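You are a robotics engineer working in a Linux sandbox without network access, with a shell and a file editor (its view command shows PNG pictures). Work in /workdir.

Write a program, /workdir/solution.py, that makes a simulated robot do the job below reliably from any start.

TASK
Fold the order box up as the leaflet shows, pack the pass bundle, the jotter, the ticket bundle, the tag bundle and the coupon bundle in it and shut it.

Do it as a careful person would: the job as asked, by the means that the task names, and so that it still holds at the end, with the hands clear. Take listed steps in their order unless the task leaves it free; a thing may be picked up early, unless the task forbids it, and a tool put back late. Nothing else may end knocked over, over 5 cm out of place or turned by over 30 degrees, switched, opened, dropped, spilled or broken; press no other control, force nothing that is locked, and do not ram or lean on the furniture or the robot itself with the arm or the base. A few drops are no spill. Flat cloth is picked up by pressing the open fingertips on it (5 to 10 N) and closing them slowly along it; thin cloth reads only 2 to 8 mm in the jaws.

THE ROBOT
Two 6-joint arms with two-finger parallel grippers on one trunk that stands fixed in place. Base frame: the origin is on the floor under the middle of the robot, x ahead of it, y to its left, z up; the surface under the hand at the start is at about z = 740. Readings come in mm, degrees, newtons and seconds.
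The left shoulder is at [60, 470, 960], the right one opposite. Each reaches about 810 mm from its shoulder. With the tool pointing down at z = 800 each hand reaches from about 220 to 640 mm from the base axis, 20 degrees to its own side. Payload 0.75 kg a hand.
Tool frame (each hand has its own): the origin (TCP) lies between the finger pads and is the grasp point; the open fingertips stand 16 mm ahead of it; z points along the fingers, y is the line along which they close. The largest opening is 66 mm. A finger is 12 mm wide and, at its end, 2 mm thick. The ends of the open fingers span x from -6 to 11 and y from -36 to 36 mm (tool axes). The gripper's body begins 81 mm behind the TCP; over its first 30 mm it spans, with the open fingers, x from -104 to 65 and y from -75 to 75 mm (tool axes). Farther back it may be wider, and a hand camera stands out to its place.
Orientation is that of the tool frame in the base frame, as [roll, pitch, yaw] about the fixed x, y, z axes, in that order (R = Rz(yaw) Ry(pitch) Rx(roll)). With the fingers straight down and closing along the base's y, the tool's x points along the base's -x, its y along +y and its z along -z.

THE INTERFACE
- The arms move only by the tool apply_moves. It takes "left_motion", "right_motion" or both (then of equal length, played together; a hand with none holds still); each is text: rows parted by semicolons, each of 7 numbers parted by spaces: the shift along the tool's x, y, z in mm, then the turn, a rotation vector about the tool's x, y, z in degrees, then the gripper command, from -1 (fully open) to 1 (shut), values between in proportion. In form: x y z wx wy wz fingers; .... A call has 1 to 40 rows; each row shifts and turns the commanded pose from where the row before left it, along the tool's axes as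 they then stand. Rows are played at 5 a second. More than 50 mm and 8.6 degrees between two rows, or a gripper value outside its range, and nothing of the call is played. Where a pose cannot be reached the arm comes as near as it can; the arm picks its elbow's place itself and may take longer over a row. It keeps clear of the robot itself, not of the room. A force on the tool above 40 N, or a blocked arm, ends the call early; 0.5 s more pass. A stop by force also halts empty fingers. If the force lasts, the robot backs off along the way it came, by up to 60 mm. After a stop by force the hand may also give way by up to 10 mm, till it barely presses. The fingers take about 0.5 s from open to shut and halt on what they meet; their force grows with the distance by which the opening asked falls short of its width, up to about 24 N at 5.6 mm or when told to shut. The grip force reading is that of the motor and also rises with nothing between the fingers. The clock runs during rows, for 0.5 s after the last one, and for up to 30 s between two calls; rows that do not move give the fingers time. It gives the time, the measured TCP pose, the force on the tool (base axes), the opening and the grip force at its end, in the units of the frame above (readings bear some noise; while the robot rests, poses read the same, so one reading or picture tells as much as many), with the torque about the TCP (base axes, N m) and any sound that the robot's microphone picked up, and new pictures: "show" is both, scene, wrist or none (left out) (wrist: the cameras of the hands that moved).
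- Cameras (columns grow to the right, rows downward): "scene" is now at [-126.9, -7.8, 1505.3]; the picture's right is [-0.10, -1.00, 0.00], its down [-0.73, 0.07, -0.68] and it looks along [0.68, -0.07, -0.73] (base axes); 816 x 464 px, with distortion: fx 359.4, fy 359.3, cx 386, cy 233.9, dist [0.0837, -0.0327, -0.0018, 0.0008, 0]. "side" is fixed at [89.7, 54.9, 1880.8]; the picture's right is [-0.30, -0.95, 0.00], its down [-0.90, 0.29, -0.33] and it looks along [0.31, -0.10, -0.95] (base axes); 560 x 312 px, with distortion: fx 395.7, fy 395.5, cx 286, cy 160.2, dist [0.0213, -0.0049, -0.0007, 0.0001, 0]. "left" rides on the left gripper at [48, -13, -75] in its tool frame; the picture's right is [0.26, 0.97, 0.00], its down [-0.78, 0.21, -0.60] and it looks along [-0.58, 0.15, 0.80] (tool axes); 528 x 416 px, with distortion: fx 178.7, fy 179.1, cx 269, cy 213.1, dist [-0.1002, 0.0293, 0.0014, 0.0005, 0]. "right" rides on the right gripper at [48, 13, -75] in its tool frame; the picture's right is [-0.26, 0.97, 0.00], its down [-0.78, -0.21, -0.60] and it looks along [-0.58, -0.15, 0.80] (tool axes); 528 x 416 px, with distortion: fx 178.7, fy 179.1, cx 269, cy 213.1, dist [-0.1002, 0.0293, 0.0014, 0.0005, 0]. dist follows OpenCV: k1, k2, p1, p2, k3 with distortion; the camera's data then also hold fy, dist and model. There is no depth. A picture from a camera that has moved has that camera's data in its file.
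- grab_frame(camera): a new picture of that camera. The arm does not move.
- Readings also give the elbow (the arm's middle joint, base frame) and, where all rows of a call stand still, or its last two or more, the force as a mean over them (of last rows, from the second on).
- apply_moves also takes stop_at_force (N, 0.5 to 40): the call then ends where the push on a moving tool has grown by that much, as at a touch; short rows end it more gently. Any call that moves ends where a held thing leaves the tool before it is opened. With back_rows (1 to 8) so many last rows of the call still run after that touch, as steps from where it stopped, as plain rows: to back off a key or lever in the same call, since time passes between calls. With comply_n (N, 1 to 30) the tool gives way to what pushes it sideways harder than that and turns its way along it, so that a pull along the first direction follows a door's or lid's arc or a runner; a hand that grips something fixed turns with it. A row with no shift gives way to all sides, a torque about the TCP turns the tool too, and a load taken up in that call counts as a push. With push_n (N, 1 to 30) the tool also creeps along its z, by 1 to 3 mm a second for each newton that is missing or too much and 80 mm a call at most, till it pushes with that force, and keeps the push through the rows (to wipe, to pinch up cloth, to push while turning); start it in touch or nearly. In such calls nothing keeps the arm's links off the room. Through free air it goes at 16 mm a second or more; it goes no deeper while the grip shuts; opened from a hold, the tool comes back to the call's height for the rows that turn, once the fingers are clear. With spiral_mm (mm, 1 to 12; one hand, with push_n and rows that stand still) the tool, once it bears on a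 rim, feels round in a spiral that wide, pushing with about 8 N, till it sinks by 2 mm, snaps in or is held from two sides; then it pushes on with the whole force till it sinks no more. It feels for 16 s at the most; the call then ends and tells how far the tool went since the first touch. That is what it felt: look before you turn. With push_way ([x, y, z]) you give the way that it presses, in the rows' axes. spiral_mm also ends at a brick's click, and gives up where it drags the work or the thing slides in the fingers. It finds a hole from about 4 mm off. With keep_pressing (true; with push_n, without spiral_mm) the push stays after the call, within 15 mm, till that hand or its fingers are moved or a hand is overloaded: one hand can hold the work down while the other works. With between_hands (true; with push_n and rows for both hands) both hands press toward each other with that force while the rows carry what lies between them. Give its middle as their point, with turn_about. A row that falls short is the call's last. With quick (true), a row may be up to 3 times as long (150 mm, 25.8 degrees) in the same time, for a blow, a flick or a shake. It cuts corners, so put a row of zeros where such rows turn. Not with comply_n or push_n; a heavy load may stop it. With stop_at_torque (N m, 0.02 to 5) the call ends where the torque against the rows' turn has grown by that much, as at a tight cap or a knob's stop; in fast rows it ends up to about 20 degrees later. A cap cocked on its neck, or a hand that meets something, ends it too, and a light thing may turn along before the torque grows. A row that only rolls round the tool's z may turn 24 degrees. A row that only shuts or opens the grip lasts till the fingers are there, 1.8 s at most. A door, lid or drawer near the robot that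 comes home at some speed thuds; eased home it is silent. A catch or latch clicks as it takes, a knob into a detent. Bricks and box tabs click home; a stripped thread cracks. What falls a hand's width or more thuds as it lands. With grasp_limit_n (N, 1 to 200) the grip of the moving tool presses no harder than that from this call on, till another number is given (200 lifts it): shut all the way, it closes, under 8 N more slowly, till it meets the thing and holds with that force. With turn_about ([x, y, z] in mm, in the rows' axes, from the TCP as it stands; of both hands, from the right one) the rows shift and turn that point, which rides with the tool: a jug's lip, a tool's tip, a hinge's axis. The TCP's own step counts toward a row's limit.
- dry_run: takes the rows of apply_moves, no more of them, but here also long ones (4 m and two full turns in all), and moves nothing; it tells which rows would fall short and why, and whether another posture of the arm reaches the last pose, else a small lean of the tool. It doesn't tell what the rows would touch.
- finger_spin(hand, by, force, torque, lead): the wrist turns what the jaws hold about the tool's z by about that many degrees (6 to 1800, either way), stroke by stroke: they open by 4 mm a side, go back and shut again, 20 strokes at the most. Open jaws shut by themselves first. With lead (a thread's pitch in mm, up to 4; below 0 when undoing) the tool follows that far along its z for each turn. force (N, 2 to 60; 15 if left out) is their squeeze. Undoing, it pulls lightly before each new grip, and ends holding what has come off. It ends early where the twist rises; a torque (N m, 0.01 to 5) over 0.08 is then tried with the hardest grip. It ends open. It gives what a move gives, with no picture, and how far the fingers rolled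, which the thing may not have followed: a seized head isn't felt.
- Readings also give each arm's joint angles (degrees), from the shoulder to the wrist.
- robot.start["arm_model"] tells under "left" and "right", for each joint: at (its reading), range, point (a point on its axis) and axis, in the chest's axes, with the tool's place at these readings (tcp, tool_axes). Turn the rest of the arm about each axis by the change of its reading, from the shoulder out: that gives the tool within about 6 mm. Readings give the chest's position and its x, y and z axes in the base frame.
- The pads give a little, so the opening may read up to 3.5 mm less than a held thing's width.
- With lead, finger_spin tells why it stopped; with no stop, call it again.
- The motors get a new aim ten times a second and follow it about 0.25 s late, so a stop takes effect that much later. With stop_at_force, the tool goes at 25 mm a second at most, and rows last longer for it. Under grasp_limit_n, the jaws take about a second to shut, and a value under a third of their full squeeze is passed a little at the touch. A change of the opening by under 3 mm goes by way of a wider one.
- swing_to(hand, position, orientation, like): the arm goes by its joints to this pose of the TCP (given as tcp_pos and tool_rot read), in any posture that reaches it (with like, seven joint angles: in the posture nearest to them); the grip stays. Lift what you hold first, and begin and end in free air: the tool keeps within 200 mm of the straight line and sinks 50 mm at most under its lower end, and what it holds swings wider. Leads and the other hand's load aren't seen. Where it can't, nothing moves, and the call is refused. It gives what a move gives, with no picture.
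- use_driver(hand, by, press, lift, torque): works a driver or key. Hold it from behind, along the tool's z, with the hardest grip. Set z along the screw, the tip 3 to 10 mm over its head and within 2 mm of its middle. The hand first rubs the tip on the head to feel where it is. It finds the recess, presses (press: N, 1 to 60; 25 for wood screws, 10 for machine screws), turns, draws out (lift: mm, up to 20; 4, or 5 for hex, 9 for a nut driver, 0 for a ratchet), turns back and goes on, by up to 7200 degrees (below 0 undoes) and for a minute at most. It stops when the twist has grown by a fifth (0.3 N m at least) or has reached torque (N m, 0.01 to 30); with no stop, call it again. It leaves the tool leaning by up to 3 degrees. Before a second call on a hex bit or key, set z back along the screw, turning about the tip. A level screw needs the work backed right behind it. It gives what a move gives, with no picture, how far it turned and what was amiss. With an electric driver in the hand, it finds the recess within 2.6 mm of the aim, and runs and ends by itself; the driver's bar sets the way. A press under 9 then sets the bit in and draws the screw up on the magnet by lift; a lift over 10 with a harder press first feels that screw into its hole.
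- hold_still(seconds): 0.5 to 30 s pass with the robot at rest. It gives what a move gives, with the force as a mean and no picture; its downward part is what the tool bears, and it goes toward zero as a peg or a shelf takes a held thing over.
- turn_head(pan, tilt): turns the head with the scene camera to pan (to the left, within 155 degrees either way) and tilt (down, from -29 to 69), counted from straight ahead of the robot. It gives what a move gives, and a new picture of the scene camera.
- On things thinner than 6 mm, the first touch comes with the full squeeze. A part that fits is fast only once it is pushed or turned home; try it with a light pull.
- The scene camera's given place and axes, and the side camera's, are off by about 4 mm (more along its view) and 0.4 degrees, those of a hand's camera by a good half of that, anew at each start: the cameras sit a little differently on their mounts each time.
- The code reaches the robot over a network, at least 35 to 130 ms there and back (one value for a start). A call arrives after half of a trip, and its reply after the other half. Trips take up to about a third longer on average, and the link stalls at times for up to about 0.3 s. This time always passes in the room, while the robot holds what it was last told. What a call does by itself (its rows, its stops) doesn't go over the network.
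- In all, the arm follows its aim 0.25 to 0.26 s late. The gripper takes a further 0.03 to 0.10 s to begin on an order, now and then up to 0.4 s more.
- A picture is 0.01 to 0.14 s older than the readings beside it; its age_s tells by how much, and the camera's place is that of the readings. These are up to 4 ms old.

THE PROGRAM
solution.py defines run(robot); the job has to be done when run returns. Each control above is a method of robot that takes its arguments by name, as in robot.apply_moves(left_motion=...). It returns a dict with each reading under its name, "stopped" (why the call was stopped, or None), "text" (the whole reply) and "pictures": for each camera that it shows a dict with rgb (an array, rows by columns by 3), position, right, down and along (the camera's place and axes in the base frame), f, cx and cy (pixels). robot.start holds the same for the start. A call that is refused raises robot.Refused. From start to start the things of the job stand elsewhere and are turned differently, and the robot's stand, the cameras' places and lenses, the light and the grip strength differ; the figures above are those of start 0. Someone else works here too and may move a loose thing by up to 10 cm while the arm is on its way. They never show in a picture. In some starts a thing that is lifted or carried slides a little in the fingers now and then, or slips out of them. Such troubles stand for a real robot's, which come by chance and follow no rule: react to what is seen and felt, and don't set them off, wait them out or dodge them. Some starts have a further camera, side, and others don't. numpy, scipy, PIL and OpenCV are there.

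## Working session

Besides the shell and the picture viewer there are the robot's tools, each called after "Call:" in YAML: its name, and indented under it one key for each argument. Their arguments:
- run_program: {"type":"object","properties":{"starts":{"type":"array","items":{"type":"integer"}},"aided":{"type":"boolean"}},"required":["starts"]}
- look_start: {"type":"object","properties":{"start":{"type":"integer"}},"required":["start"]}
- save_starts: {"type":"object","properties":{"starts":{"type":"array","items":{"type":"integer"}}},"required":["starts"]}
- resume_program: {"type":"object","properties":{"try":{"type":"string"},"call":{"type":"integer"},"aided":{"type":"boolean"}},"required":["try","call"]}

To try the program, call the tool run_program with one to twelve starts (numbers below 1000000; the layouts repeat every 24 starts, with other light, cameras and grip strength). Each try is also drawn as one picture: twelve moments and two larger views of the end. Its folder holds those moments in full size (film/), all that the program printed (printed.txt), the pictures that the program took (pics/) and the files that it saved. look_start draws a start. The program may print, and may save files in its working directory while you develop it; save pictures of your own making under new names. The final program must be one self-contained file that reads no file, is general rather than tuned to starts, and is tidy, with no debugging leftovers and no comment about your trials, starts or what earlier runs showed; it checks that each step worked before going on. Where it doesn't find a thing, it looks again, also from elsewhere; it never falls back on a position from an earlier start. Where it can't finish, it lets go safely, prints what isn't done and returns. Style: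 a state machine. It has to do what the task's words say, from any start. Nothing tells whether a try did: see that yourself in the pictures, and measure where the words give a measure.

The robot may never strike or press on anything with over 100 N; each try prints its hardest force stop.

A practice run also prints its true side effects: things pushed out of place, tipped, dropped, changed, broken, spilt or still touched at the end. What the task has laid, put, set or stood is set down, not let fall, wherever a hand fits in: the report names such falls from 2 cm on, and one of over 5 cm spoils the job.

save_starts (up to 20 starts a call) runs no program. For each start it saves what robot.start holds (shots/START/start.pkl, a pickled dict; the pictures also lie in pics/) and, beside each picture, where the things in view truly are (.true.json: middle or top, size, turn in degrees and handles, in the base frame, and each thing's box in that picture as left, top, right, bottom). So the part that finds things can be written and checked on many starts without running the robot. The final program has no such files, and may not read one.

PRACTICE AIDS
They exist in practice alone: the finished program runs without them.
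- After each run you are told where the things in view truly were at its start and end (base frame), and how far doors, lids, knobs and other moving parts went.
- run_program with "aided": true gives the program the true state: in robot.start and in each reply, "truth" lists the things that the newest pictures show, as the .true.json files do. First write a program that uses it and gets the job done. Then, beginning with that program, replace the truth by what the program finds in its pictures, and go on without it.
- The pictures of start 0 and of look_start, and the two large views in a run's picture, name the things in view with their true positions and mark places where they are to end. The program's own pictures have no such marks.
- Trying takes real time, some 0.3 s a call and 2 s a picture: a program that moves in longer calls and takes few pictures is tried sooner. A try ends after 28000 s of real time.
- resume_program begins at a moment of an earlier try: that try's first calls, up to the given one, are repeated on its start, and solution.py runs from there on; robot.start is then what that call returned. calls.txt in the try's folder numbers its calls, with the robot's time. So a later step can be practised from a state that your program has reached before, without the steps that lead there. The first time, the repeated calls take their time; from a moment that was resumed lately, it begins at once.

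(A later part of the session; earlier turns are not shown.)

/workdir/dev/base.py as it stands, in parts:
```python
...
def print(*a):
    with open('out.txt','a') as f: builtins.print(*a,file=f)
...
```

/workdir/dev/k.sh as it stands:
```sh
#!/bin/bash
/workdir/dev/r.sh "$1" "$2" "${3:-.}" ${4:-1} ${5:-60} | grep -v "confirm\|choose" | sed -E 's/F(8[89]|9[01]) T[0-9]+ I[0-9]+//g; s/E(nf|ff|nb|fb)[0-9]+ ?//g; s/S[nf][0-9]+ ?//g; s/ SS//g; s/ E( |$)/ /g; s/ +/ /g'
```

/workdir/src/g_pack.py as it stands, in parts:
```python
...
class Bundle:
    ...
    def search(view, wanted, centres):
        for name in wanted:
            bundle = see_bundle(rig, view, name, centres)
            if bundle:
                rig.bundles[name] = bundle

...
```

Call:
run_program:
  starts: [106,112,118,119,120,121,122,123]
  aided: true

```text
start 106: the program ran to its end; ended at 1025 s after 535 calls; force stops 0; side effects: none; picture: runs/106_start106/film.png
truly, at the start (base frame, mm): order box middle [430.0, 64.0, 741.0], turned 155.0 degrees; pass bundle middle [371.0, 379.0, 748.0], turned 158.0 degrees; order box inside top [429.0, 62.0, 743.0], turned 155.0 degrees; jotter middle [592.0, 468.0, 748.0], turned -93.0 degrees; ticket bundle middle [301.0, -394.0, 748.0], turned -92.0 degrees; tag bundle middle [417.0, -356.0, 748.0], turned 109.0 degrees; coupon bundle middle [580.0, -182.0, 748.0], turned 176.0 degrees; order box lid middle [334.0, -145.0, 741.0], turned to 0.0 degrees (shut 90.0, open 0.0); order box back wall middle [381.0, -43.0, 741.0], turned to -0.0 degrees (shut 90.0, open 0.0); order box right lid wing middle [231.0, -101.0, 741.0], turned to 0.0 degrees (shut 90.0, open 0.0); order box left lid wing middle [435.0, -194.0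, 741.0], turned to 0.0 degrees (shut 90.0, open 0.0); order box right back ear middle [270.0, 8.0, 741.0], turned to 0.0 degrees (shut 90.0, open 0.0); order box lid flap middle [289.0, -242.0, 741.0], turned to 0.0 degrees (shut 90.0, open 0.0); order box left back ear middle [492.0, -93.0, 741.0], turned to 0.0 degrees (shut 90.0, open 0.0); order box right side middle [319.0, 115.0, 741.0], turned to 0.0 degrees (shut 90.0, open 0.0); order box right front ear middle [368.0, 221.0, 741.0], turned to -0.0 degrees (shut 90.0, open 0.0)
truly, at the end (base frame, mm): order box middle [415.0, 6.0, 741.0], turned -174.0 degrees; pass bundle middle [451.0, 27.0, 751.0], turned 95.0 degrees; order box inside top [415.0, 4.0, 743.0], turned -174.0 degrees; jotter middle [456.0, 31.0, 767.0], turned 95.0 degrees; ticket bundle middle [372.0, 21.0, 751.0], turned 97.0 degrees; tag bundle middle [373.0, 21.0, 767.0], turned 95.0 degrees; coupon bundle middle [421.0, -52.0, 751.0], turned -174.0 degrees; order box wall top middle [406.0, 94.0, 793.0], turned to 86.9 degrees (shut 90.0, open 0.0); order box front wall middle [406.0, 97.0, 767.0], turned to 89.5 degrees (shut 90.0, open 0.0); order box right back ear middle [356.0, -89.0, 767.0], turned to 89.6 degrees (shut 90.0, open 0.0); order box right front ear middle [339.0, 87.0, 767.0], turned to 89.6 degrees (shut 90.0, open 0.0); order box inner wall middle [406.0, 90.0, 768.0], turned to 92.8 degrees (shut 90.0, open 0.0); order box lid flap middle [407.0, 86.0, 766.0], turned to 84.9 degrees (shut 90.0, open 0.0); order box back wall middle [424.0, -86.0, 767.0], turned to 87.7 degrees (shut 90.0, open 0.0); order box left front ear middle [473.0, 100.0, 767.0], turned to 89.6 degrees (shut 90.0, open 0.0)
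truly, parts that move: order box lid turns from 90 (shut) to 0 (open) degrees: 0 at the start, -0.1 to 94.3 on the way, 94.3 at the end; order box back wall turns from 90 (shut) to 0 (open) degrees: -0 at the start, -0.1 to 90.5 on the way, 87.7 at the end; order box right lid wing turns from 90 (shut) to 0 (open) degrees: 0 at the start, 0 to 150.3 on the way, 88.3 at the end; order box left lid wing turns from 90 (shut) to 0 (open) degrees: 0 at the start, 0 to 150.7 on the way, 88.7 at the end; order box right back ear turns from 90 (shut) to 0 (open) degrees: 0 at the start, -47.2 to 137.2 on the way, 89.6 at the end; order box lid flap turns from 90 (shut) to 0 (open) degrees: 0 at the start, -36.4 to 97.6 on the way, 84.9 at the end; order box left back ear turns from 90 (shut) to 0 (open) degrees: 0 at the start, -21.7 to 144.4 on the way, 84.7 at the end; order box right side turns from 90 (shut) to 0 (open) degrees: 0 at the start, 0 to 151.4 on the way, 89.5 at the end

start 112: the program ran to its end; ended at 1016 s after 541 calls; force stops 0; side effects: none; picture: runs/106_start112/film.png
truly, at the start (base frame, mm): order box middle [355.0, -29.0, 741.0], turned 153.0 degrees; pass bundle middle [326.0, 323.0, 748.0], turned 171.0 degrees; order box inside top [354.0, -31.0, 743.0], turned 153.0 degrees; jotter middle [445.0, 409.0, 748.0], turned -120.0 degrees; ticket bundle middle [434.0, -422.0, 748.0], turned 75.0 degrees; tag bundle middle [537.0, -433.0, 748.0], turned 113.0 degrees; coupon bundle middle [525.0, -286.0, 748.0], turned -24.0 degrees; order box left back ear middle [411.0, -189.0, 741.0], turned to 0.0 degrees (shut 90.0, open 0.0); order box left lid wing middle [349.0, -287.0, 741.0], turned to 0.0 degrees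 (shut 90.0, open 0.0); order box right front ear middle [300.0, 131.0, 741.0], turned to -0.0 degrees (shut 90.0, open 0.0); order box back wall middle [302.0, -134.0, 741.0], turned to -0.0 degrees (shut 90.0, open 0.0); order box left side middle [464.0, -85.0, 741.0], turned to 0.0 degrees (shut 90.0, open 0.0); order box front wall middle [408.0, 75.0, 741.0], turned to -0.0 degrees (shut 90.0, open 0.0); order box wall top middle [421.0, 101.0, 741.0], turned to -0.0 degrees (shut 90.0, open 0.0); order box inner wall middle [434.0, 126.0, 741.0], turned to -0.0 degrees (shut 90.0, open 0.0); order box lid middle [251.0, -233.0, 741.0], turned to -0.0 degrees (shut 90.0, open 0.0)
truly, at the end (base frame, mm): order box middle [410.0, 9.0, 741.0], turned -174.0 degrees; pass bundle middle [446.0, 31.0, 751.0], turned 95.0 degrees; order box inside top [410.0, 7.0, 743.0], turned -174.0 degrees; jotter middle [447.0, 30.0, 767.0], turned 98.0 degrees; ticket bundle middle [366.0, 23.0, 751.0], turned -84.0 degrees; tag bundle middle [363.0, 28.0, 767.0], turned 98.0 degrees; coupon bundle middle [411.0, -50.0, 751.0], turned -174.0 degrees; order box wall top middle [400.0, 97.0, 792.0], turned to 94.9 degrees (shut 90.0, open 0.0); order box front wall middle [400.0, 100.0, 767.0], turned to 89.5 degrees (shut 90.0, open 0.0); order box right back ear middle [352.0, -86.0, 767.0], turned to 89.5 degrees (shut 90.0, open 0.0); order box inner wall middle [400.0, 94.0, 767.0], turned to 85.1 degrees (shut 90.0, open 0.0); order box lid flap middle [401.0, 89.0, 765.0], turned to 84.2 degrees (shut 90.0, open 0.0); order box left front ear middle [467.0, 104.0, 767.0], turned to 89.6 degrees (shut 90.0, open 0.0); order box back wall middle [420.0, -83.0, 767.0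], turned to 87.6 degrees (shut 90.0, open 0.0)
truly, parts that move: order box left back ear turns from 90 (shut) to 0 (open) degrees: 0 at the start, -24.9 to 145.9 on the way, 85.6 at the end; order box left lid wing turns from 90 (shut) to 0 (open) degrees: 0 at the start, 0 to 150.6 on the way, 88 at the end; order box right front ear turns from 90 (shut) to 0 (open) degrees: -0 at the start, -67.6 to 145.5 on the way, 89.6 at the end; order box back wall turns from 90 (shut) to 0 (open) degrees: -0 at the start, -0.2 to 90.5 on the way, 87.6 at the end; order box left side turns from 90 (shut) to 0 (open) degrees: 0 at the start, 0 to 146.8 on the way, 89.8 at the end; order box front wall turns from 90 (shut) to 0 (open) degrees: -0 at the start, -0.2 to 90.6 on the way, 89.5 at the end; order box wall top turns from 90 (shut) to 0 (open) degrees: -0 at the start, -0 to 125.6 on the way, 94.9 at the end; order box inner wall turns from 90 (shut) to 0 (open) degrees: -0 at the start, -2.2 to 108.6 on the way, 85.1 at the end

start 118: the program ran to its end; ended at 1166 s after 607 calls; force stops 0; side effects: none; picture: runs/106_start118/film.png
truly, at the start (base frame, mm): order box middle [408.0, -107.0, 741.0], turned 170.0 degrees; pass bundle middle [343.0, 255.0, 748.0], turned -105.0 degrees; order box inside top [408.0, -109.0, 743.0], turned 170.0 degrees; jotter middle [501.0, 178.0, 748.0], turned 111.0 degrees; ticket bundle middle [614.0, -530.0, 748.0], turned 40.0 degrees; tag bundle middle [299.0, -540.0, 748.0], turned 2.0 degrees; coupon bundle middle [675.0, -382.0, 748.0], turned -51.0 degrees; order box right front ear middle [307.0, 29.0, 741.0], turned to -0.0 degrees (shut 90.0, open 0.0); order box wall top middle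 [432.0, 37.0, 741.0], turned to -0.0 degrees (shut 90.0, open 0.0); order box front wall middle [428.0, 9.0, 741.0], turned to -0.0 degrees (shut 90.0, open 0.0); order box inner wall middle [437.0, 65.0, 741.0], turned to -0.0 degrees (shut 90.0, open 0.0); order box right side middle [287.0, -86.0, 741.0], turned to 0.0 degrees (shut 90.0, open 0.0); order box left front ear middle [548.0, -12.0, 741.0], turned to -0.0 degrees (shut 90.0, open 0.0); order box left side middle [528.0, -128.0, 741.0], turned to 0.0 degrees (shut 90.0, open 0.0); order box right back ear middle [268.0, -202.0, 741.0], turned to 0.0 degrees (shut 90.0, open 0.0); order box back wall middle [388.0, -223.0, 741.0], turned to -0.0 degrees (shut 90.0, open 0.0)
truly, at the end (base frame, mm): order box middle [409.0, 13.0, 741.0], turned -173.0 degrees; pass bundle middle [440.0, 37.0, 751.0], turned -81.0 degrees; order box inside top [409.0, 11.0, 743.0], turned -173.0 degrees; jotter middle [446.0, 35.0, 767.0], turned 98.0 degrees; ticket bundle middle [366.0, 29.0, 751.0], turned 96.0 degrees; tag bundle middle [360.0, 34.0, 767.0], turned -84.0 degrees; coupon bundle middle [410.0, -46.0, 751.0], turned -174.0 degrees; order box wall top middle [399.0, 101.0, 793.0], turned to 85.1 degrees (shut 90.0, open 0.0); order box front wall middle [398.0, 104.0, 767.0], turned to 89.5 degrees (shut 90.0, open 0.0); order box right front ear middle [332.0, 93.0, 767.0], turned to 89.6 degrees (shut 90.0, open 0.0); order box inner wall middle [399.0, 98.0, 768.0], turned to 94.8 degrees (shut 90.0, open 0.0); order box right back ear middle [351.0, -82.0, 767.0], turned to 89.6 degrees (shut 90.0, open 0.0); order box lid flap middle [400.0, 93.0, 766.0], turned to 84.7 degrees (shut 90.0, open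 0.0); order box left front ear middle [466.0, 109.0, 767.0], turned to 89.6 degrees (shut 90.0, open 0.0); order box back wall middle [419.0, -79.0, 767.0], turned to 87.7 degrees (shut 90.0, open 0.0); small scale middle [500.0, 820.0, 879.0], turned -90.0 degrees
truly, parts that move: order box right front ear turns from 90 (shut) to 0 (open) degrees: -0 at the start, -51 to 146.7 on the way, 89.6 at the end; order box wall top turns from 90 (shut) to 0 (open) degrees: -0 at the start, -0 to 86.3 on the way, 85.1 at the end; order box front wall turns from 90 (shut) to 0 (open) degrees: -0 at the start, -0.2 to 90.5 on the way, 89.5 at the end; order box inner wall turns from 90 (shut) to 0 (open) degrees: -0 at the start, -0 to 123.7 on the way, 94.8 at the end; order box right side turns from 90 (shut) to 0 (open) degrees: 0 at the start, 0 to 152.3 on the way, 89 at the end; order box left front ear turns from 90 (shut) to 0 (open) degrees: -0 at the start, -27.5 to 142.6 on the way, 89.6 at the end; order box left side turns from 90 (shut) to 0 (open) degrees: 0 at the start, 0 to 146.1 on the way, 89 at the end; order box right back ear turns from 90 (shut) to 0 (open) degrees: 0 at the start, -50.9 to 137 on the way, 89.6 at the end

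start 119: the program ran to its end; ended at 1080 s after 584 calls; force stops 0; side effects: none; picture: runs/106_start119/film.png
truly, at the start (base frame, mm): order box middle [365.0, 129.0, 741.0], turned -180.0 degrees; pass bundle middle [520.0, 348.0, 748.0], turned -137.0 degrees; order box inside top [365.0, 127.0, 743.0], turned -180.0 degrees; jotter middle [336.0, 457.0, 748.0], turned -167.0 degrees; ticket bundle middle [298.0, -346.0, 748.0], turned -32.0 degrees; tag bundle middle [451.0, -383.0, 748.0], turned -69.0 degrees; coupon bundle middle [568.0, -299.0, 748.0], turned -61.0 degrees; order box lid flap middle [365.0, -208.0, 741.0], turned to 0.0 degrees (shut 90.0, open 0.0); order box lid middle [365.0, -101.0, 741.0], turned to 0.0 degrees (shut 90.0, open 0.0); order box left lid wing middle [477.0, -104.0, 741.0], turned to 0.0 degrees (shut 90.0, open 0.0); order box right lid wing middle [253.0, -104.0, 741.0], turned to 0.0 degrees (shut 90.0, open 0.0); order box front wall middle [364.0, 246.0, 741.0], turned to -0.0 degrees (shut 90.0, open 0.0); order box wall top middle [364.0, 275.0, 741.0], turned to -0.0 degrees (shut 90.0, open 0.0); order box inner wall middle [364.0, 303.0, 741.0], turned to -0.0 degrees (shut 90.0, open 0.0); order box back wall middle [365.0, 11.0, 741.0], turned to -0.0 degrees (shut 90.0, open 0.0); order box left front ear middle [486.0, 246.0, 741.0], turned to -0.0 degrees (shut 90.0, open 0.0)
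truly, at the end (base frame, mm): order box middle [411.0, 9.0, 741.0], turned -175.0 degrees; pass bundle middle [450.0, 33.0, 751.0], turned 95.0 degrees; order box inside top [411.0, 7.0, 743.0], turned -175.0 degrees; jotter middle [450.0, 31.0, 767.0], turned 99.0 degrees; ticket bundle middle [365.0, 21.0, 751.0], turned -84.0 degrees; tag bundle middle [367.0, 22.0, 767.0], turned -85.0 degrees; coupon bundle middle [416.0, -50.0, 751.0], turned 6.0 degrees; order box wall top middle [403.0, 97.0, 792.0], turned to 91.8 degrees (shut 90.0, open 0.0); order box front wall middle [403.0, 100.0, 767.0], turned to 89.5 degrees (shut 90.0, open 0.0); order box right front ear middle [336.0, 91.0, 767.0], turned to 89.6 degrees (shut 90.0, open 0.0); order box inner wall middle [403.0, 93.0, 767.0], turned to 87.4 degrees (shut 90.0, open 0.0); order box lid flap middle [404.0, 89.0, 765.0], turned to 85.2 degrees (shut 90.0, open 0.0); order box left front ear middle [470.0, 103.0, 767.0], turned to 89.6 degrees (shut 90.0, open 0.0); order box right back ear middle [352.0, -85.0, 767.0], turned to 89.5 degrees (shut 90.0, open 0.0); order box back wall middle [420.0, -83.0, 767.0], turned to 87.7 degrees (shut 90.0, open 0.0)
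truly, parts that move: order box lid flap turns from 90 (shut) to 0 (open) degrees: 0 at the start, -37.6 to 101.2 on the way, 85.2 at the end; order box lid turns from 90 (shut) to 0 (open) degrees: 0 at the start, -0.1 to 94.5 on the way, 94.5 at the end; order box left lid wing turns from 90 (shut) to 0 (open) degrees: 0 at the start, 0 to 151.3 on the way, 88.9 at the end; order box right lid wing turns from 90 (shut) to 0 (open) degrees: 0 at the start, 0 to 151.3 on the way, 88.7 at the end; order box front wall turns from 90 (shut) to 0 (open) degrees: -0 at the start, -0.2 to 90.6 on the way, 89.5 at the end; order box wall top turns from 90 (shut) to 0 (open) degrees: -0 at the start, -0 to 120 on the way, 91.8 at the end; order box inner wall turns from 90 (shut) to 0 (open) degrees: -0 at the start, -0.5 to 109.3 on the way, 87.4 at the end; order box back wall turns from 90 (shut) to 0 (open) degrees: -0 at the start, -0.2 to 90.5 on the way, 87.7 at the end

start 120: the program ran to its end; ended at 1060 s after 558 calls; force stops 0; side effects: none; picture: runs/106_start120/film.png
truly, at the start (base frame, mm): order box middle [429.0, -9.0, 741.0], turned -164.0 degrees; pass bundle middle [344.0, 384.0, 748.0], turned 69.0 degrees; order box inside top [430.0, -11.0, 743.0], turned -164.0 degrees; jotter middle [547.0, 389.0, 748.0], turned 61.0 degrees; ticket bundle middle [256.0, -279.0, 748.0], turned 95.0 degrees; tag bundle middle [353.0, -396.0, 748.0], turned -115.0 degrees; coupon bundle middle [571.0, -435.0, 748.0], turned -55.0 degrees; order box wall top middle [389.0, 131.0, 741.0], turned to -0.0 degrees (shut 90.0, open 0.0); order box inner wall middle [381.0, 158.0, 741.0], turned to -0.0 degrees (shut 90.0, open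 0.0); order box front wall middle [397.0, 103.0, 741.0], turned to -0.0 degrees (shut 90.0, open 0.0); order box left front ear middle [514.0, 137.0, 741.0], turned to -0.0 degrees (shut 90.0, open 0.0); order box right front ear middle [279.0, 70.0, 741.0], turned to -0.0 degrees (shut 90.0, open 0.0); order box right lid wing middle [386.0, -264.0, 741.0], turned to 0.0 degrees (shut 90.0, open 0.0); order box lid middle [493.0, -230.0, 741.0], turned to 0.0 degrees (shut 90.0, open 0.0); order box left side middle [547.0, 24.0, 741.0], turned to 0.0 degrees (shut 90.0, open 0.0); order box right side middle [312.0, -43.0, 741.0], turned to 0.0 degrees (shut 90.0, open 0.0)
truly, at the end (base frame, mm): order box middle [408.0, 10.0, 741.0], turned -174.0 degrees; pass bundle middle [446.0, 32.0, 751.0], turned -83.0 degrees; order box inside top [408.0, 8.0, 743.0], turned -174.0 degrees; jotter middle [446.0, 33.0, 767.0], turned -86.0 degrees; ticket bundle middle [364.0, 24.0, 751.0], turned -84.0 degrees; tag bundle middle [361.0, 29.0, 767.0], turned 98.0 degrees; coupon bundle middle [412.0, -49.0, 751.0], turned -173.0 degrees; order box wall top middle [398.0, 98.0, 792.0], turned to 93.5 degrees (shut 90.0, open 0.0); order box front wall middle [398.0, 101.0, 767.0], turned to 89.5 degrees (shut 90.0, open 0.0); order box right front ear middle [331.0, 90.0, 767.0], turned to 89.6 degrees (shut 90.0, open 0.0); order box inner wall middle [399.0, 94.0, 767.0], turned to 85.7 degrees (shut 90.0, open 0.0); order box right back ear middle [350.0, -85.0, 767.0], turned to 89.5 degrees (shut 90.0, open 0.0); order box lid flap middle [399.0, 90.0, 765.0], turned to 85.2 degrees (shut 90.0, open 0.0); order box left front ear middle [465.0, 105.0, 767.0],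 turned to 89.6 degrees (shut 90.0, open 0.0); order box back wall middle [418.0, -82.0, 767.0], turned to 87.6 degrees (shut 90.0, open 0.0)
truly, parts that move: order box wall top turns from 90 (shut) to 0 (open) degrees: -0 at the start, -0 to 123.8 on the way, 93.5 at the end; order box inner wall turns from 90 (shut) to 0 (open) degrees: -0 at the start, -1.4 to 109 on the way, 85.7 at the end; order box front wall turns from 90 (shut) to 0 (open) degrees: -0 at the start, -0.2 to 90.6 on the way, 89.5 at the end; order box left front ear turns from 90 (shut) to 0 (open) degrees: -0 at the start, -22.8 to 145.1 on the way, 89.6 at the end; order box right front ear turns from 90 (shut) to 0 (open) degrees: -0 at the start, -55.8 to 147.2 on the way, 89.6 at the end; order box right lid wing turns from 90 (shut) to 0 (open) degrees: 0 at the start, 0 to 149.2 on the way, 88 at the end; order box lid turns from 90 (shut) to 0 (open) degrees: 0 at the start, -0.4 to 94.5 on the way, 94.5 at the end; order box left side turns from 90 (shut) to 0 (open) degrees: 0 at the start, 0 to 144.5 on the way, 89.6 at the end

start 121: the program ran to its end; ended at 1028 s after 540 calls; force stops 0; side effects: none; picture: runs/106_start121/film.png
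truly, at the start (base frame, mm): order box middle [375.0, 85.0, 741.0], turned -171.0 degrees; pass bundle middle [401.0, 463.0, 748.0], turned 96.0 degrees; order box inside top [375.0, 83.0, 743.0], turned -171.0 degrees; jotter middle [558.0, 455.0, 748.0], turned -122.0 degrees; ticket bundle middle [536.0, -418.0, 748.0], turned 163.0 degrees; tag bundle middle [619.0, -243.0, 748.0], turned -178.0 degrees; coupon bundle middle [413.0, -341.0, 748.0], turned -166.0 degrees; order box front wall middle [356.0, 201.0, 741.0], turned to -0.0 degrees (shut 90.0, open 0.0); order box wall top middle [351.0, 229.0, 741.0], turned to -0.0 degrees (shut 90.0, open 0.0); order box inner wall middle [347.0, 257.0, 741.0], turned to -0.0 degrees (shut 90.0, open 0.0); order box left front ear middle [476.0, 220.0, 741.0], turned to -0.0 degrees (shut 90.0, open 0.0); order box right lid wing middle [301.0, -163.0, 741.0], turned to 0.0 degrees (shut 90.0, open 0.0); order box right front ear middle [235.0, 182.0, 741.0], turned to -0.0 degrees (shut 90.0, open 0.0); order box right back ear middle [273.0, -50.0, 741.0], turned to 0.0 degrees (shut 90.0, open 0.0); order box lid middle [411.0, -141.0, 741.0], turned to 0.0 degrees (shut 90.0, open 0.0); order box left side middle [495.0, 104.0, 741.0], turned to 0.0 degrees (shut 90.0, open 0.0)
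truly, at the end (base frame, mm): order box middle [408.0, 7.0, 741.0], turned -174.0 degrees; order box inside top [408.0, 5.0, 743.0], turned -174.0 degrees; jotter middle [446.0, 28.0, 767.0], turned 99.0 degrees; ticket bundle middle [362.0, 20.0, 751.0], turned 95.0 degrees; tag bundle middle [363.0, 24.0, 767.0], turned -84.0 degrees; coupon bundle middle [410.0, -55.0, 751.0], turned 6.0 degrees; order box wall top middle [399.0, 95.0, 792.0], turned to 94.3 degrees (shut 90.0, open 0.0); order box front wall middle [399.0, 98.0, 767.0], turned to 89.5 degrees (shut 90.0, open 0.0); order box right back ear middle [349.0, -88.0, 767.0], turned to 89.5 degrees (shut 90.0, open 0.0); order box right front ear middle [332.0, 88.0, 767.0], turned to 89.6 degrees (shut 90.0, open 0.0); order box inner wall middle [400.0, 91.0, 767.0], turned to 84.9 degrees (shut 90.0, open 0.0); order box lid flap middle [400.0, 86.0, 765.0], turned to 85.1 degrees (shut 90.0, open 0.0); order box back wall middle [417.0, -86.0, 767.0], turned to 87.7 degrees (shut 90.0, open 0.0); order box left front ear middle [466.0, 101.0, 767.0], turned to 89.6 degrees (shut 90.0, open 0.0)
truly, parts that move: order box front wall turns from 90 (shut) to 0 (open) degrees: -0 at the start, -0.2 to 90.8 on the way, 89.5 at the end; order box wall top turns from 90 (shut) to 0 (open) degrees: -0 at the start, -0 to 117.7 on the way, 94.3 at the end; order box inner wall turns from 90 (shut) to 0 (open) degrees: -0 at the start, -0 to 102.8 on the way, 84.9 at the end; order box left front ear turns from 90 (shut) to 0 (open) degrees: -0 at the start, -27 to 144.2 on the way, 89.6 at the end; order box right lid wing turns from 90 (shut) to 0 (open) degrees: 0 at the start, -0.1 to 151.7 on the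 way, 88.6 at the end; order box right front ear turns from 90 (shut) to 0 (open) degrees: -0 at the start, -61.6 to 146.8 on the way, 89.6 at the end; order box right back ear turns from 90 (shut) to 0 (open) degrees: 0 at the start, -64.8 to 137.5 on the way, 89.5 at the end; order box lid turns from 90 (shut) to 0 (open) degrees: 0 at the start, -0.2 to 94.5 on the way, 94.5 at the end

start 122: the program ran to its end; ended at 1046 s after 538 calls; force stops 0; side effects: none; picture: runs/106_start122/film.png
truly, at the start (base frame, mm): order box middle [411.0, 80.0, 741.0], turned -172.0 degrees; pass bundle middle [373.0, 376.0, 748.0], turned -28.0 degrees; order box inside top [411.0, 78.0, 743.0], turned -172.0 degrees; jotter middle [561.0, 384.0, 748.0], turned 42.0 degrees; ticket bundle middle [626.0, -300.0, 748.0], turned -62.0 degrees; tag bundle middle [332.0, -444.0, 748.0], turned 96.0 degrees; coupon bundle middle [509.0, -386.0, 748.0], turned -136.0 degrees; order box right front ear middle [274.0, 180.0, 741.0], turned to -0.0 degrees (shut 90.0, open 0.0); order box right side middle [289.0, 63.0, 741.0], turned to 0.0 degrees (shut 90.0, open 0.0); order box front wall middle [394.0, 196.0, 741.0], turned to -0.0 degrees (shut 90.0, open 0.0); order box wall top middle [390.0, 225.0, 741.0], turned to -0.0 degrees (shut 90.0, open 0.0); order box inner wall middle [387.0, 253.0, 741.0], turned to -0.0 degrees (shut 90.0, open 0.0); order box right lid wing middle [332.0, -166.0, 741.0], turned to 0.0 degrees (shut 90.0, open 0.0); order box right back ear middle [306.0, -52.0, 741.0], turned to 0.0 degrees (shut 90.0, open 0.0); order box lid middle [442.0, -147.0, 741.0], turned to 0.0 degrees (shut 90.0, open 0.0); order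 box back wall middle [427.0, -36.0, 741.0], turned to -0.0 degrees (shut 90.0, open 0.0)
truly, at the end (base frame, mm): order box middle [413.0, 12.0, 741.0], turned -173.0 degrees; pass bundle middle [448.0, 36.0, 751.0], turned -84.0 degrees; order box inside top [413.0, 10.0, 743.0], turned -173.0 degrees; jotter middle [448.0, 34.0, 767.0], turned -79.0 degrees; ticket bundle middle [368.0, 25.0, 751.0], turned -83.0 degrees; tag bundle middle [367.0, 26.0, 767.0], turned 97.0 degrees; coupon bundle middle [418.0, -47.0, 751.0], turned 7.0 degrees; order box wall top middle [402.0, 99.0, 792.0], turned to 94.9 degrees (shut 90.0, open 0.0); order box front wall middle [401.0, 103.0, 767.0], turned to 89.5 degrees (shut 90.0, open 0.0); order box right back ear middle [357.0, -85.0, 767.0], turned to 89.5 degrees (shut 90.0, open 0.0); order box right front ear middle [335.0, 91.0, 767.0], turned to 89.6 degrees (shut 90.0, open 0.0); order box inner wall middle [402.0, 96.0, 767.0], turned to 84.3 degrees (shut 90.0, open 0.0); order box lid flap middle [403.0, 91.0, 765.0], turned to 85.2 degrees (shut 90.0, open 0.0); order box left front ear middle [468.0, 108.0, 767.0], turned to 89.6 degrees (shut 90.0, open 0.0); order box back wall middle [425.0, -80.0, 767.0], turned to 87.6 degrees (shut 90.0, open 0.0)
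truly, parts that move: order box right front ear turns from 90 (shut) to 0 (open) degrees: -0 at the start, -47.7 to 146.3 on the way, 89.6 at the end; order box right side turns from 90 (shut) to 0 (open) degrees: 0 at the start, 0 to 153.2 on the way, 89.8 at the end; order box front wall turns from 90 (shut) to 0 (open) degrees: -0 at the start, -0.2 to 90.6 on the way, 89.5 at the end; order box wall top turns from 90 (shut) to 0 (open) degrees: -0 at the start, -0 to 117 on the way, 94.9 at the end; order box inner wall turns from 90 (shut) to 0 (open) degrees: -0 at the start, -0 to 105.9 on the way, 84.3 at the end; order box right lid wing turns from 90 (shut) to 0 (open) degrees: 0 at the start, 0 to 152.9 on the way, 89.2 at the end; order box right back ear turns from 90 (shut) to 0 (open) degrees: 0 at the start, -48.1 to 139.2 on the way, 89.5 at the end; order box lid turns from 90 (shut) to 0 (open) degrees: 0 at the start, -0.2 to 94.5 on the way, 94.5 at the end

start 123: the program ran to its end; ended at 1026 s after 544 calls; force stops 0; side effects: none; picture: runs/106_start123/film.png
truly, at the start (base frame, mm): order box middle [467.0, 58.0, 741.0], turned 172.0 degrees; pass bundle middle [311.0, 389.0, 748.0], turned 57.0 degrees; order box inside top [467.0, 56.0, 743.0], turned 172.0 degrees; jotter middle [520.0, 360.0, 748.0], turned 168.0 degrees; ticket bundle middle [379.0, -480.0, 748.0], turned -46.0 degrees; tag bundle middle [557.0, -350.0, 748.0], turned -171.0 degrees; coupon bundle middle [546.0, -469.0, 748.0], turned -33.0 degrees; order box lid middle [436.0, -170.0, 741.0], turned to 0.0 degrees (shut 90.0, open 0.0); order box right lid wing middle [325.0, -158.0, 741.0], turned to 0.0 degrees (shut 90.0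, open 0.0); order box lid flap middle [421.0, -276.0, 741.0], turned to 0.0 degrees (shut 90.0, open 0.0); order box back wall middle [451.0, -59.0, 741.0], turned to -0.0 degrees (shut 90.0, open 0.0); order box right back ear middle [330.0, -41.0, 741.0], turned to 0.0 degrees (shut 90.0, open 0.0); order box left lid wing middle [546.0, -188.0, 741.0], turned to 0.0 degrees (shut 90.0, open 0.0); order box right side middle [346.0, 74.0, 741.0], turned to 0.0 degrees (shut 90.0, open 0.0); order box right front ear middle [362.0, 191.0, 741.0], turned to -0.0 degrees (shut 90.0, open 0.0); order box left back ear middle [572.0, -75.0, 741.0], turned to 0.0 degrees (shut 90.0, open 0.0)
truly, at the end (base frame, mm): order box middle [415.0, 7.0, 741.0], turned -173.0 degrees; pass bundle middle [450.0, 28.0, 751.0], turned -82.0 degrees; order box inside top [415.0, 5.0, 743.0], turned -173.0 degrees; jotter middle [451.0, 30.0, 767.0], turned 97.0 degrees; ticket bundle middle [370.0, 19.0, 751.0], turned -83.0 degrees; tag bundle middle [370.0, 21.0, 767.0], turned 97.0 degrees; coupon bundle middle [421.0, -53.0, 751.0], turned -172.0 degrees; order box wall top middle [403.0, 95.0, 792.0], turned to 94.9 degrees (shut 90.0, open 0.0); order box right back ear middle [359.0, -90.0, 767.0], turned to 89.5 degrees (shut 90.0, open 0.0); order box front wall middle [403.0, 98.0, 767.0], turned to 89.5 degrees (shut 90.0, open 0.0); order box right front ear middle [337.0, 86.0, 767.0], turned to 89.6 degrees (shut 90.0, open 0.0); order box inner wall middle [404.0, 91.0, 767.0], turned to 84.3 degrees (shut 90.0, open 0.0); order box lid flap middle [405.0, 86.0, 765.0], turned to 85.2 degrees (shut 90.0, open 0.0); order box back wall middle [427.0, -85.0, 767.0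], turned to 87.6 degrees (shut 90.0, open 0.0); order box left front ear middle [470.0, 103.0, 767.0], turned to 89.6 degrees (shut 90.0, open 0.0)
truly, parts that move: order box lid turns from 90 (shut) to 0 (open) degrees: 0 at the start, -0.2 to 94.5 on the way, 94.5 at the end; order box right lid wing turns from 90 (shut) to 0 (open) degrees: 0 at the start, 0 to 150.3 on the way, 88 at the end; order box lid flap turns from 90 (shut) to 0 (open) degrees: 0 at the start, -35.7 to 98.9 on the way, 85.2 at the end; order box back wall turns from 90 (shut) to 0 (open) degrees: -0 at the start, -0.2 to 90.5 on the way, 87.6 at the end; order box right back ear turns from 90 (shut) to 0 (open) degrees: 0 at the start, -56.9 to 140.2 on the way, 89.5 at the end; order box left lid wing turns from 90 (shut) to 0 (open) degrees: 0 at the start, 0 to 150.3 on the way, 88.4 at the end; order box right side turns from 90 (shut) to 0 (open) degrees: 0 at the start, 0 to 154.6 on the way, 89.8 at the end; order box right front ear turns from 90 (shut) to 0 (open) degrees: -0 at the start, -57 to 143.4 on the way, 89.6 at the end
```

```bash
cd /workdir && grep -n "TROUBLE\|GIVE" runs/106_*/out.txt | cut -c1-200; grep -h "MARK raise the back wall\|MARK turn in the near wing" runs/106*/out.txt | sed -E 's/F(8[89]|9[01]) T[0-9]+ I[0-9]+//; s/E(nf|ff|nb|fb)[0-9]+ ?//g; s/S[nf][0-9]+ ?//g' | cut -c1-150; for s in 106 112 118 119 120 121 122 123; do echo -n "$s: "; grep -E "^  (pinch |tipped)|MARK raise the (near|far)|MARK crease" runs/106_start$s/out.txt | sed -E "s/  pinch \(.side., (-?1)\).*/S\1/; s/  pinch (top|flap).*/\1/; s/  tipped ([0-9.]+).*/[\1]/; s/== MARK.*/|/" | tr '\n' ' '; echo; done; grep -h "PROBE held\|PROBE lid lifted\|PROBE released\|PROBE left\|PROBE dragged"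 runs/106_*/out.txt | awk '{for(i=1;i<=NF;i++) if($i ~ /^T[0-9]+$/) printf "%s:%s ", $2,$i} END{print ""}'
```

```text
runs/106_start118/out.txt:227:  TROUBLE 482 work the fingers did not close on the jotter
runs/106_start123/out.txt:225:  TROUBLE 462 work the fingers did not close on the tag bundle
== MARK raise the back wall call 342 t 648.9 (387 5 -7.6)  B40 L3 P3 || (392 5 -8) F90 T83 I96 B91 L17 P3 
== MARK turn in the near wing call 360 t 693.3 (387 4 -8.0)  B39 L2 P-13 Wn90 || (392 5 -8) F90 T83 I96 B58 L6 P-14 Wn88 
== MARK raise the back wall call 348 t 638.4 (389 13 -6.0)  B40 L4 P3 || (388 12 -6) F89 T92 I87 B90 L16 P3 
== MARK turn in the near wing call 366 t 682.4 (387 14 -6.2)  B39 L4 P-11 Wn90 || (387 13 -6) F89 T92 I87 B39 L4 P-12 Wn88 
== MARK raise the back wall call 387 t 736.7 (378 7 -5.6)  B39 L5 P2 || (378 12 -5) F90 T77 I102 B90 L16 P3 
== MARK turn in the near wing call 405 t 781.0 (377 8 -5.8)  B37 L6 P2 Wn93 || (377 13 -6) F90 T77 I102 B56 L9 P2 Wn90 
== MARK raise the back wall call 391 t 706.0 (389 13 -6.7)  B41 L5 P4 || (392 8 -7) F89 T90 I89 B90 L17 P3 
== MARK turn in the near wing call 409 t 749.8 (388 14 -6.6)  B38 L7 P-13 Wn77 || (391 10 -7) F89 T90 I89 B57 L10 P-15 Wn89 
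== MARK raise the back wall call 365 t 678.8 (385 15 -6.2)  B39 L3 P3 || (377 13 -6) F89 T92 I87 B90 L16 P2 
== MARK turn in the near wing call 383 t 723.5 (384 16 -6.4)  B38 L3 P-10 Wn91 || (377 13 -6) F89 T92 I87 B58 L5 P-11 Wn88 
== MARK raise the back wall call 347 t 643.4 (391 14 -7.8)  B40 L6 P3 || (387 12 -8) F89 T90 I90 B90 L17 P3 
== MARK turn in the near wing call 365 t 687.9 (389 16 -7.5)  B37 L7 Wn92 || (386 14 -8) F89 T90 I90 B56 L11 Wn89 
== MARK raise the back wall call 315 t 609.1 (388 13 -4.8)  B39 L5 P3 || (391 16 -4) F89 T92 I87 B90 L16 P3 
== MARK turn in the near wing call 352 t 681.0 (386 9 -8.7)  B38 L5 P2 Wn83 || (388 13 -8) F90 T95 I84 B58 L8 P2 Wn90 
== MARK raise the back wall call 335 t 613.9 (382 11 -5.1)  B39 L4 P2 || (386 11 -5) F90 T93 I86 B90 L17 P3 
== MARK turn in the near wing call 353 t 658.0 (382 11 -5.4)  B36 L5 P-10 Wn93 || (386 11 -5) F90 T93 I86 B56 L7 P-12 Wn88 
106: S-1 [52.2] | S1 [50.4] | top [58.0] | flap [44.3] 
112: S-1 [48.0] | S1 [51.5] | top [57.3] top [57.3] | flap [39.4] 
118: S-1 [54.4] | S1 [50.5] | top [58.0] | flap [42.1] 
119: S-1 [48.4] | S1 [47.8] | top [56.3] top [55.7] | flap [34.2] flap [46.1] 
120: S-1 [44.8] S-1 [45.4] | S1 [43.1] | top [52.9] top [53.2] | flap [40.6] 
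121: S-1 [49.6] | S1 [54.1] | top [57.5] | flap [42.2] 
122: S-1 [48.2] | S1 [48.4] | top [57.0] | flap [43.0] 
123: S-1 [48.4] | S1 [42.9] S1 [47.7] | top [58.5] | flap [44.2] 
held:T90 lid:T83 dragged:T82 released:T81 left:T85 dragged:T84 released:T83 left:T87 held:T94 lid:T92 dragged:T92 released:T92 left:T95 dragged:T95 released:T95 left:T95 held:T60 held:T58 held:T78 lid:T78 dragged:T76 released:T75 left:T81 dragged:T79 released:T78 left:T85 held:T94 lid:T90 dragged:T90 released:T90 left:T92 dragged:T92 released:T91 left:T92 held:T94 lid:T92 dragged:T92 released:T92 left:T92 dragged:T93 released:T93 left:T93 held:T94 lid:T90 dragged:T90 released:T90 left:T94 dragged:T94 released:T94 left:T94 held:T94 lid:T92 dragged:T92 released:T92 left:T95 dragged:T95 released:T94 left:T95 dragged:T95 released:T95 left:T95 held:T94 lid:T93 dragged:T94 released:T94 left:T95 dragged:T95 released:T95 left:T95 
```

```bash
cd /workdir && awk '/MARK turn in ear 4/,/MARK lock the front/' runs/106_start118/out.txt | sed -E 's/E(nf|ff|nb|fb)[0-9]+ ?//g; s/S[nf][0-9]+ ?//g' | grep -v "confirm\|choose" | cut -c1-210; grep -h "MARK crease" runs/10[56]_*/out.txt | sed -E 's/E(nf|ff|nb|fb)[0-9]+ ?//g; s/S[nf][0-9]+ ?//g' | cut -c30-150
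```

```text
== MARK turn in ear 4 call 207 t 392.2 (392 2 3.3) || (392 7 4) Efb-12
  pinch top [ 0.9  1.  -0.8] tq 0.43
  pinched [ 0.5 -0.2 -0.5] 61.3 4.9
  tipped 58.0 4.6
   PROBE tipped 213 || (393 7 4) T23 I23 
  fit [96.3] [556] (393 -2 3.2) T11 || (394 3 4) T6 I6 
  fold top 131 short [ 0.3 -0.4  2.7]
  fold top 131 short [1.5 1.8 0.4]
  fold top 131 short [1.8 0.8 0.5]
  at peak [ 0.9  1.2 -1.8] [-1.4, 2.8, -1.1]
   PROBE peak 226 || (395 1 3) F4 T23 I113 
  fit [87.9 87.7 85.8 98.7] [448, 445, 363, 647] (394 -3 2.9) T10 I69 || (395 2 3) T12 I66 
== MARK crease the front wall's top call 232 t 437.2 (394 -3 2.9) T10 I69 || (395 2 3) T12 I66 
  card the inner wall 1.9 32.8 [1.2 0.8 1.5]
   PROBE lifted 238 || (394 1 3) F51 T9 I40 
  fit [96.8 96.9] [619, 622] (393 -5 3.0) F26 T7 I57 || (394 0 3) F25 T9 I54 
   PROBE risen 251 || (394 -1 3) F90 T12 I67 
   PROBE rolled 253 || (394 -1 3) F90 T24 I113 
  squeezed 10.2 23.0 [-1.8  4.  -7.8] 0
  squeezed 8.2 26.5 [2.4 3.5 2.4] 0
   PROBE seat 267 || (394 -3 3) F90 T73 I107 
  pressed [1.0, 1.0, -2.2] [ 3.1 25.8 45.4]
   PROBE held 270 || (383 7 -1 tilt1) F89 T60 I104 
  clicks 0
  fit [95.3 98.9 99.1 98.8 90.6] [582, 645, 647, 640, 480] (384 -6 -1.4) F51 T51 I61 || (385 0 -1) F52 T41 I72 
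   PROBE risen 283 || (386 -2 -2) F90 T41 I71 
   PROBE rolled 285 || (386 -3 -2) F88 T51 I94 
  squeezed 8.2 23.3 [ 0.6  2.9 -2.6] 0
  squeezed 8.2 31.6 [2.6 4.5 2.3] 0
   PROBE seat 299 || (387 -5 -2) F90 T70 I110 
  pressed [2.7, 3.7, -2.2] [ 9.5 21.1 43.3]
   PROBE held 302 || (370 8 -6) F89 T58 I106 
  clicks 0
  fit [89.9 94.7 95.2 95.  86.6] [522, 579, 588, 583, 414] (368 -6 -6.5) F51 T47 I66 || (369 -1 -6) F52 T41 I72 
  fit [98.4] [665] (393 5 -5.8) F51 T47 I66 || (394 9 -5) F50 T42 I72 
  fit [98.] [653] (392 2 -4.8) F51 T47 I66 || (393 5 -4) F49 T41 I72 
   PROBE risen 335 || (393 5 -4) F90 T41 I71 
   PROBE rolled 337 || (393 4 -5) F89 T49 I94 
  squeezed 8.2 22.5 [-0.   3.8 -2.6] 0
  squeezed 8.2 32.7 [2.1 4.5 2.1] 0
346 t651 r tip [-64.9  59.2  24.8] err [  7.3 -21.7 -31.6] 4.3 F [ 4.9  8.5 15.9] gap 0.0 25.8  ['heard: click, click']
   PROBE seat 347 || (394 3 -5) F90 T80 I100 
  pressed [5.3, -0.7, 11.4] [-6.1 28.6 40. ]
   PROBE held 350 || (389 0 -6 tilt2) F90 T78 I101 
  clicks 2
  fit [97.6 95.4 95.3 95.9 64.7] [665, 640, 617, 649, -38] (376 3 -5.6) F90 T72 I94 || (377 8 -5) F90 T78 I101 
== MARK lock the front wall call 358 t 672.5 (376 3 -5.6) F90 T90 I90 || (377 8 -5) F90 T78 I101 
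's top call 254 t 474.8 (395 1 2.6) T11 I71 || (400 2 2) T11 I70 
's top call 276 t 499.6 (389 9 3.2) T76 || (386 5 3) T70 I4 
's top call 264 t 474.9 (385 10 4.5) T76 || (384 10 4) T72 
's top call 227 t 429.0 (391 -0 1.8) T77 || (391 5 2) T72 I3 
's top call 279 t 488.0 (386 9 4.2) T74 || (387 5 4) T69 I4 
's top call 230 t 424.0 (388 6 3.1) T75 || (394 4 3) T71 I4 
's top call 239 t 453.0 (389 10 3.7) T78 || (387 7 4) T67 I10 
's top call 252 t 472.9 (392 4 1.7) T75 || (394 5 2) T73 
's top call 247 t 466.1 (391 4 2.7) T10 I72 || (396 5 3) T9 I72 
's top call 253 t 465.8 (389 9 3.2) T74 || (389 8 3) T71 
's top call 232 t 437.2 (394 -3 2.9) T10 I69 || (395 2 3) T12 I66 
's top call 283 t 512.2 (388 8 3.9) T75 || (393 3 3) T70 I4 
's top call 264 t 495.7 (392 2 1.7) T74 || (385 -2 2) T71 
's top call 242 t 459.8 (388 -0 2.0) T76 || (385 -2 2) T66 I8 
's top call 202 t 400.6 (388 5 2.6) T78 || (391 8 3) T68 I8 
's top call 225 t 415.8 (397 3 0.9) T77 || (400 4 1) T72 I4 
```

```bash
cd /workdir && python3 - <<'E'
import glob,re
for f in sorted(glob.glob('runs/0[6-9]*/out.txt')+glob.glob('runs/1*/out.txt')):
    s=open(f).read()
    m=re.search(r'MARK turn in ear 4.*?MARK lock the front[^\n]*',s,re.S)
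    if not m: continue
    t=m[0]
    TI=lambda l:' '.join(re.findall(r'\b[TI]-?\d+',l.split('||')[-1])) or '-'
    out=[]
    for l in t.splitlines():
        if 'PROBE tipped' in l: out.append('tip '+TI(l))
        if 'fold top' in l: out.append(re.sub(r'\s+',' ',l.split('short')[1]))
        if 'PROBE peak' in l: out.append('PEAK '+TI(l))
        if 'PROBE seat' in l: out.append('| seat '+TI(l))
        if '  pressed' in l: out.append('dz%.0f'%float(l.split('[')[-1].strip(' ]').split()[-1]))
        if 'PROBE held' in l: out.append('held '+TI(l))
    k=[i for i,o in enumerate(out) if o.startswith(' [')]
    out=[o for i,o in enumerate(out) if i not in k[1:]]
    print(f[5:17],'; '.join(out))
E
```

```text
061_start26/ tip T27 I17;  [3.7 1.5 1.4]; PEAK T118 I12
061_start29/ tip T31 I15; tip T39 I14;  [2.2 1.1 1.2]; PEAK T124 I8
061_start32/ tip T30 I15; tip T38 I16;  [ 1.8 -0.5 3.2]; PEAK T123 I10
061_start34/ tip T30 I16;  [3.8 3.9 1.2]; PEAK T121 I10
066_start35/ tip T28 I15; tip T35 I14;  [3.3 3.1 2.5]; PEAK T121 I7
066_start36/ tip T30 I15; tip T40 I14;  [ 1.6 3.5 -0.1]; PEAK T124 I7
066_start37/ tip T22 I24;  [1.2 2.4 0.3]; PEAK T99 I36
066_start38/ tip T28 I16; tip T35 I17;  [2.5 3.9 0.5]; PEAK T117 I11
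066_start39/ tip T31 I15; tip T39 I14;  [2.8 2.3 1.4]; PEAK T125 I7
066_start41/ tip -; tip T23 I23;  [1.2 2.5 1.8]; PEAK T21 I117; | seat T61 I118; | seat T68 I112; | seat T76 I105
066_start42/ tip T28 I17;  [1.5 2.2 3. ]; PEAK T120 I12
066_start43/ tip T28 I17;  [ 2.7 0.8 -0.6]; PEAK T120 I11
066_start44/ tip T29 I16;  [-0.8 -0.9 1.6]; PEAK T122 I10
072_start48/  [-1.2 0.8 2.4]; dz4
072_start49/  [2.1 1.9 1.5]; dz5
072_start50/  [3.4 2.7 3.4]; dz4
072_start51/  [1.3 4.5 1.2]; dz4
072_start52/  [5.6 3.8 0.2]; dz4
072_start53/  [-1.1 3.3 1.3]; dz3
072_start54/  [5.5 0.7 0.6]; dz4
072_start55/  [ 0.3 -0.2 1.5]; dz4
072_start56/  [0.5 1.4 4.9]; dz2
072_start57/  [3.5 2.9 0.1]; dz2
076_start55/ tip T19 I27;  [-0.6 2.9 4.2]; PEAK T14 I122; | seat T72 I108; dz3; held T86 I95
078_start58/  [ 4.6 -1.6 4.1]; dz5
078_start59/  [ 3. -1. 2.8]; dz4
078_start60/  [2.6 4.6 2.7]; dz4
078_start61/  [5. 1.5 1.4]; dz4
078_start62/  [-0.2 0.1 1.5]; dz4
078_start63/  [2.5 4.3 1.7]; dz5
078_start64/  [2.3 1.6 2.8]; dz4
078_start65/  [4. 3.3 2.1]; dz7
078_start66/  [1.2 1.1 3.8]; dz4
078_start67/  [-0.2 -0.4 3.5]; dz3
078_start68/  [ 4.4 -2.4 3. ]; dz2
078_start69/  [ 7.1 -1.2 2.4]; dz5
083_start82/ tip T28 I18;  [1.3 1.1 4.5]; PEAK T120 I13; | seat T94 I86; dz5; held T94 I86
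083_start83/ tip T28 I18;  [2.5 0.8 1.1]; PEAK T123 I12; | seat T94 I86; dz4; held T94 I86
083_start84/ tip T21 I26;  [-0.5 -1.9 3.6]; PEAK T17 I122; | seat T81 I100; dz3; held T90 I91
083_start85/ tip T22 I23;  [3. 4.2 1.7]; PEAK T20 I120; | seat T81 I99; dz5; held T92 I88
083_start86/ tip T23 I21;  [-0.3 2.8 1.6]; PEAK T20 I117; | seat T82 I98; dz2; held T93 I88
083_start87/ tip T28 I16; tip T35 I17;  [3.4 1.7 1.5]; PEAK T118 I11; | seat T94 I87; dz3; held T94 I86
085_start91/ tip T30 I15; tip T38 I14;  [0.7 1.1 2. ]; PEAK T124 I7; | seat T94 I87; dz5; held T94 I86
085_start93/ tip T28 I17;  [3. 3.7 2.3]; PEAK T120 I11; | seat T94 I87; dz5; held T94 I86
085_start98/ tip T29 I16; tip T36 I16;  [ 1.9 -0.8 2.9]; PEAK T121 I11; | seat T94 I87; dz4; held T94 I86
093_start106 tip T24 I24;  [2.4 3.3 2.6]; PEAK T19 I120; | seat T82 I99; dz4; held T94 I87
093_start110 tip T27 I15; tip T34 I16;  [1.4 2.8 2.3]; PEAK T121 I10; | seat T94 I86; dz4; held T95 I86
105_start106 tip T23 I23;  [2.8 1.1 3.4]; PEAK T20 I119; | seat T79 I101; dz4; held T89 I91
105_start110 tip T28 I16; tip T35 I16;  [0.9 3. 2. ]; PEAK T121 I10; | seat T89 I91; dz4; held T94 I86
105_start112 tip T29 I14; tip T37 I14;  [2.8 1.1 1.3]; PEAK T124 I7; | seat T94 I87; dz5; held T94 I86
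105_start113 tip T30 I15;  [3.4 0.1 3.4]; PEAK T124 I9; | seat T88 I92; dz5; held T94 I86
105_start114 tip T28 I16;  [3.3 2.6 1.8]; PEAK T120 I10; | seat T92 I88; dz3; held T94 I86
105_start115 tip T30 I16;  [0.4 0.8 2. ]; PEAK T121 I10; | seat T94 I87; dz5; held T94 I86
105_start116 tip T25 I20;  [2.2 1.2 1.7]; PEAK T115 I18; | seat T94 I87; dz3; held T94 I86
105_start117 tip T29 I14; tip T37 I14;  [ 0.5 -0.8 2.7]; PEAK T124 I7; | seat T94 I86; dz3; held T94 I86
106_start106 tip T22 I24;  [1.6 0.3 4.7]; PEAK T17 I122; | seat T80 I100; dz4; held T90 I90
106_start112 tip T30 I15; tip T39 I14;  [3.5 2.3 3.4]; PEAK T122 I7; | seat T94 I87; dz4; held T94 I86
106_start118 tip T23 I23;  [ 0.3 -0.4 2.7]; PEAK T23 I113; | seat T73 I107; dz45; held T60 I104; | seat T70 I110; dz43; held T58 I106; | seat T80 I100; dz40; held T78 I101
106_start119 tip T28 I16; tip T35 I17;  [-0.8 1.4 2.1]; PEAK T119 I10; | seat T94 I86; dz3; held T94 I86
106_start120 tip T28 I14; tip T35 I14;  [4. 2.6 0.7]; PEAK T122 I7; | seat T91 I90; dz4; held T94 I85
106_start121 tip T24 I22;  [2.8 5.4 0.1]; PEAK T115 I15; | seat T91 I90; dz5; held T94 I85
106_start122 tip T24 I21;  [3.1 0.4 3.4]; PEAK T117 I16; | seat T94 I87; dz4; held T94 I86
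106_start123 tip T30 I16;  [2.4 2.5 1.7]; PEAK T123 I10; | seat T94 I87; dz4; held T94 I86
```

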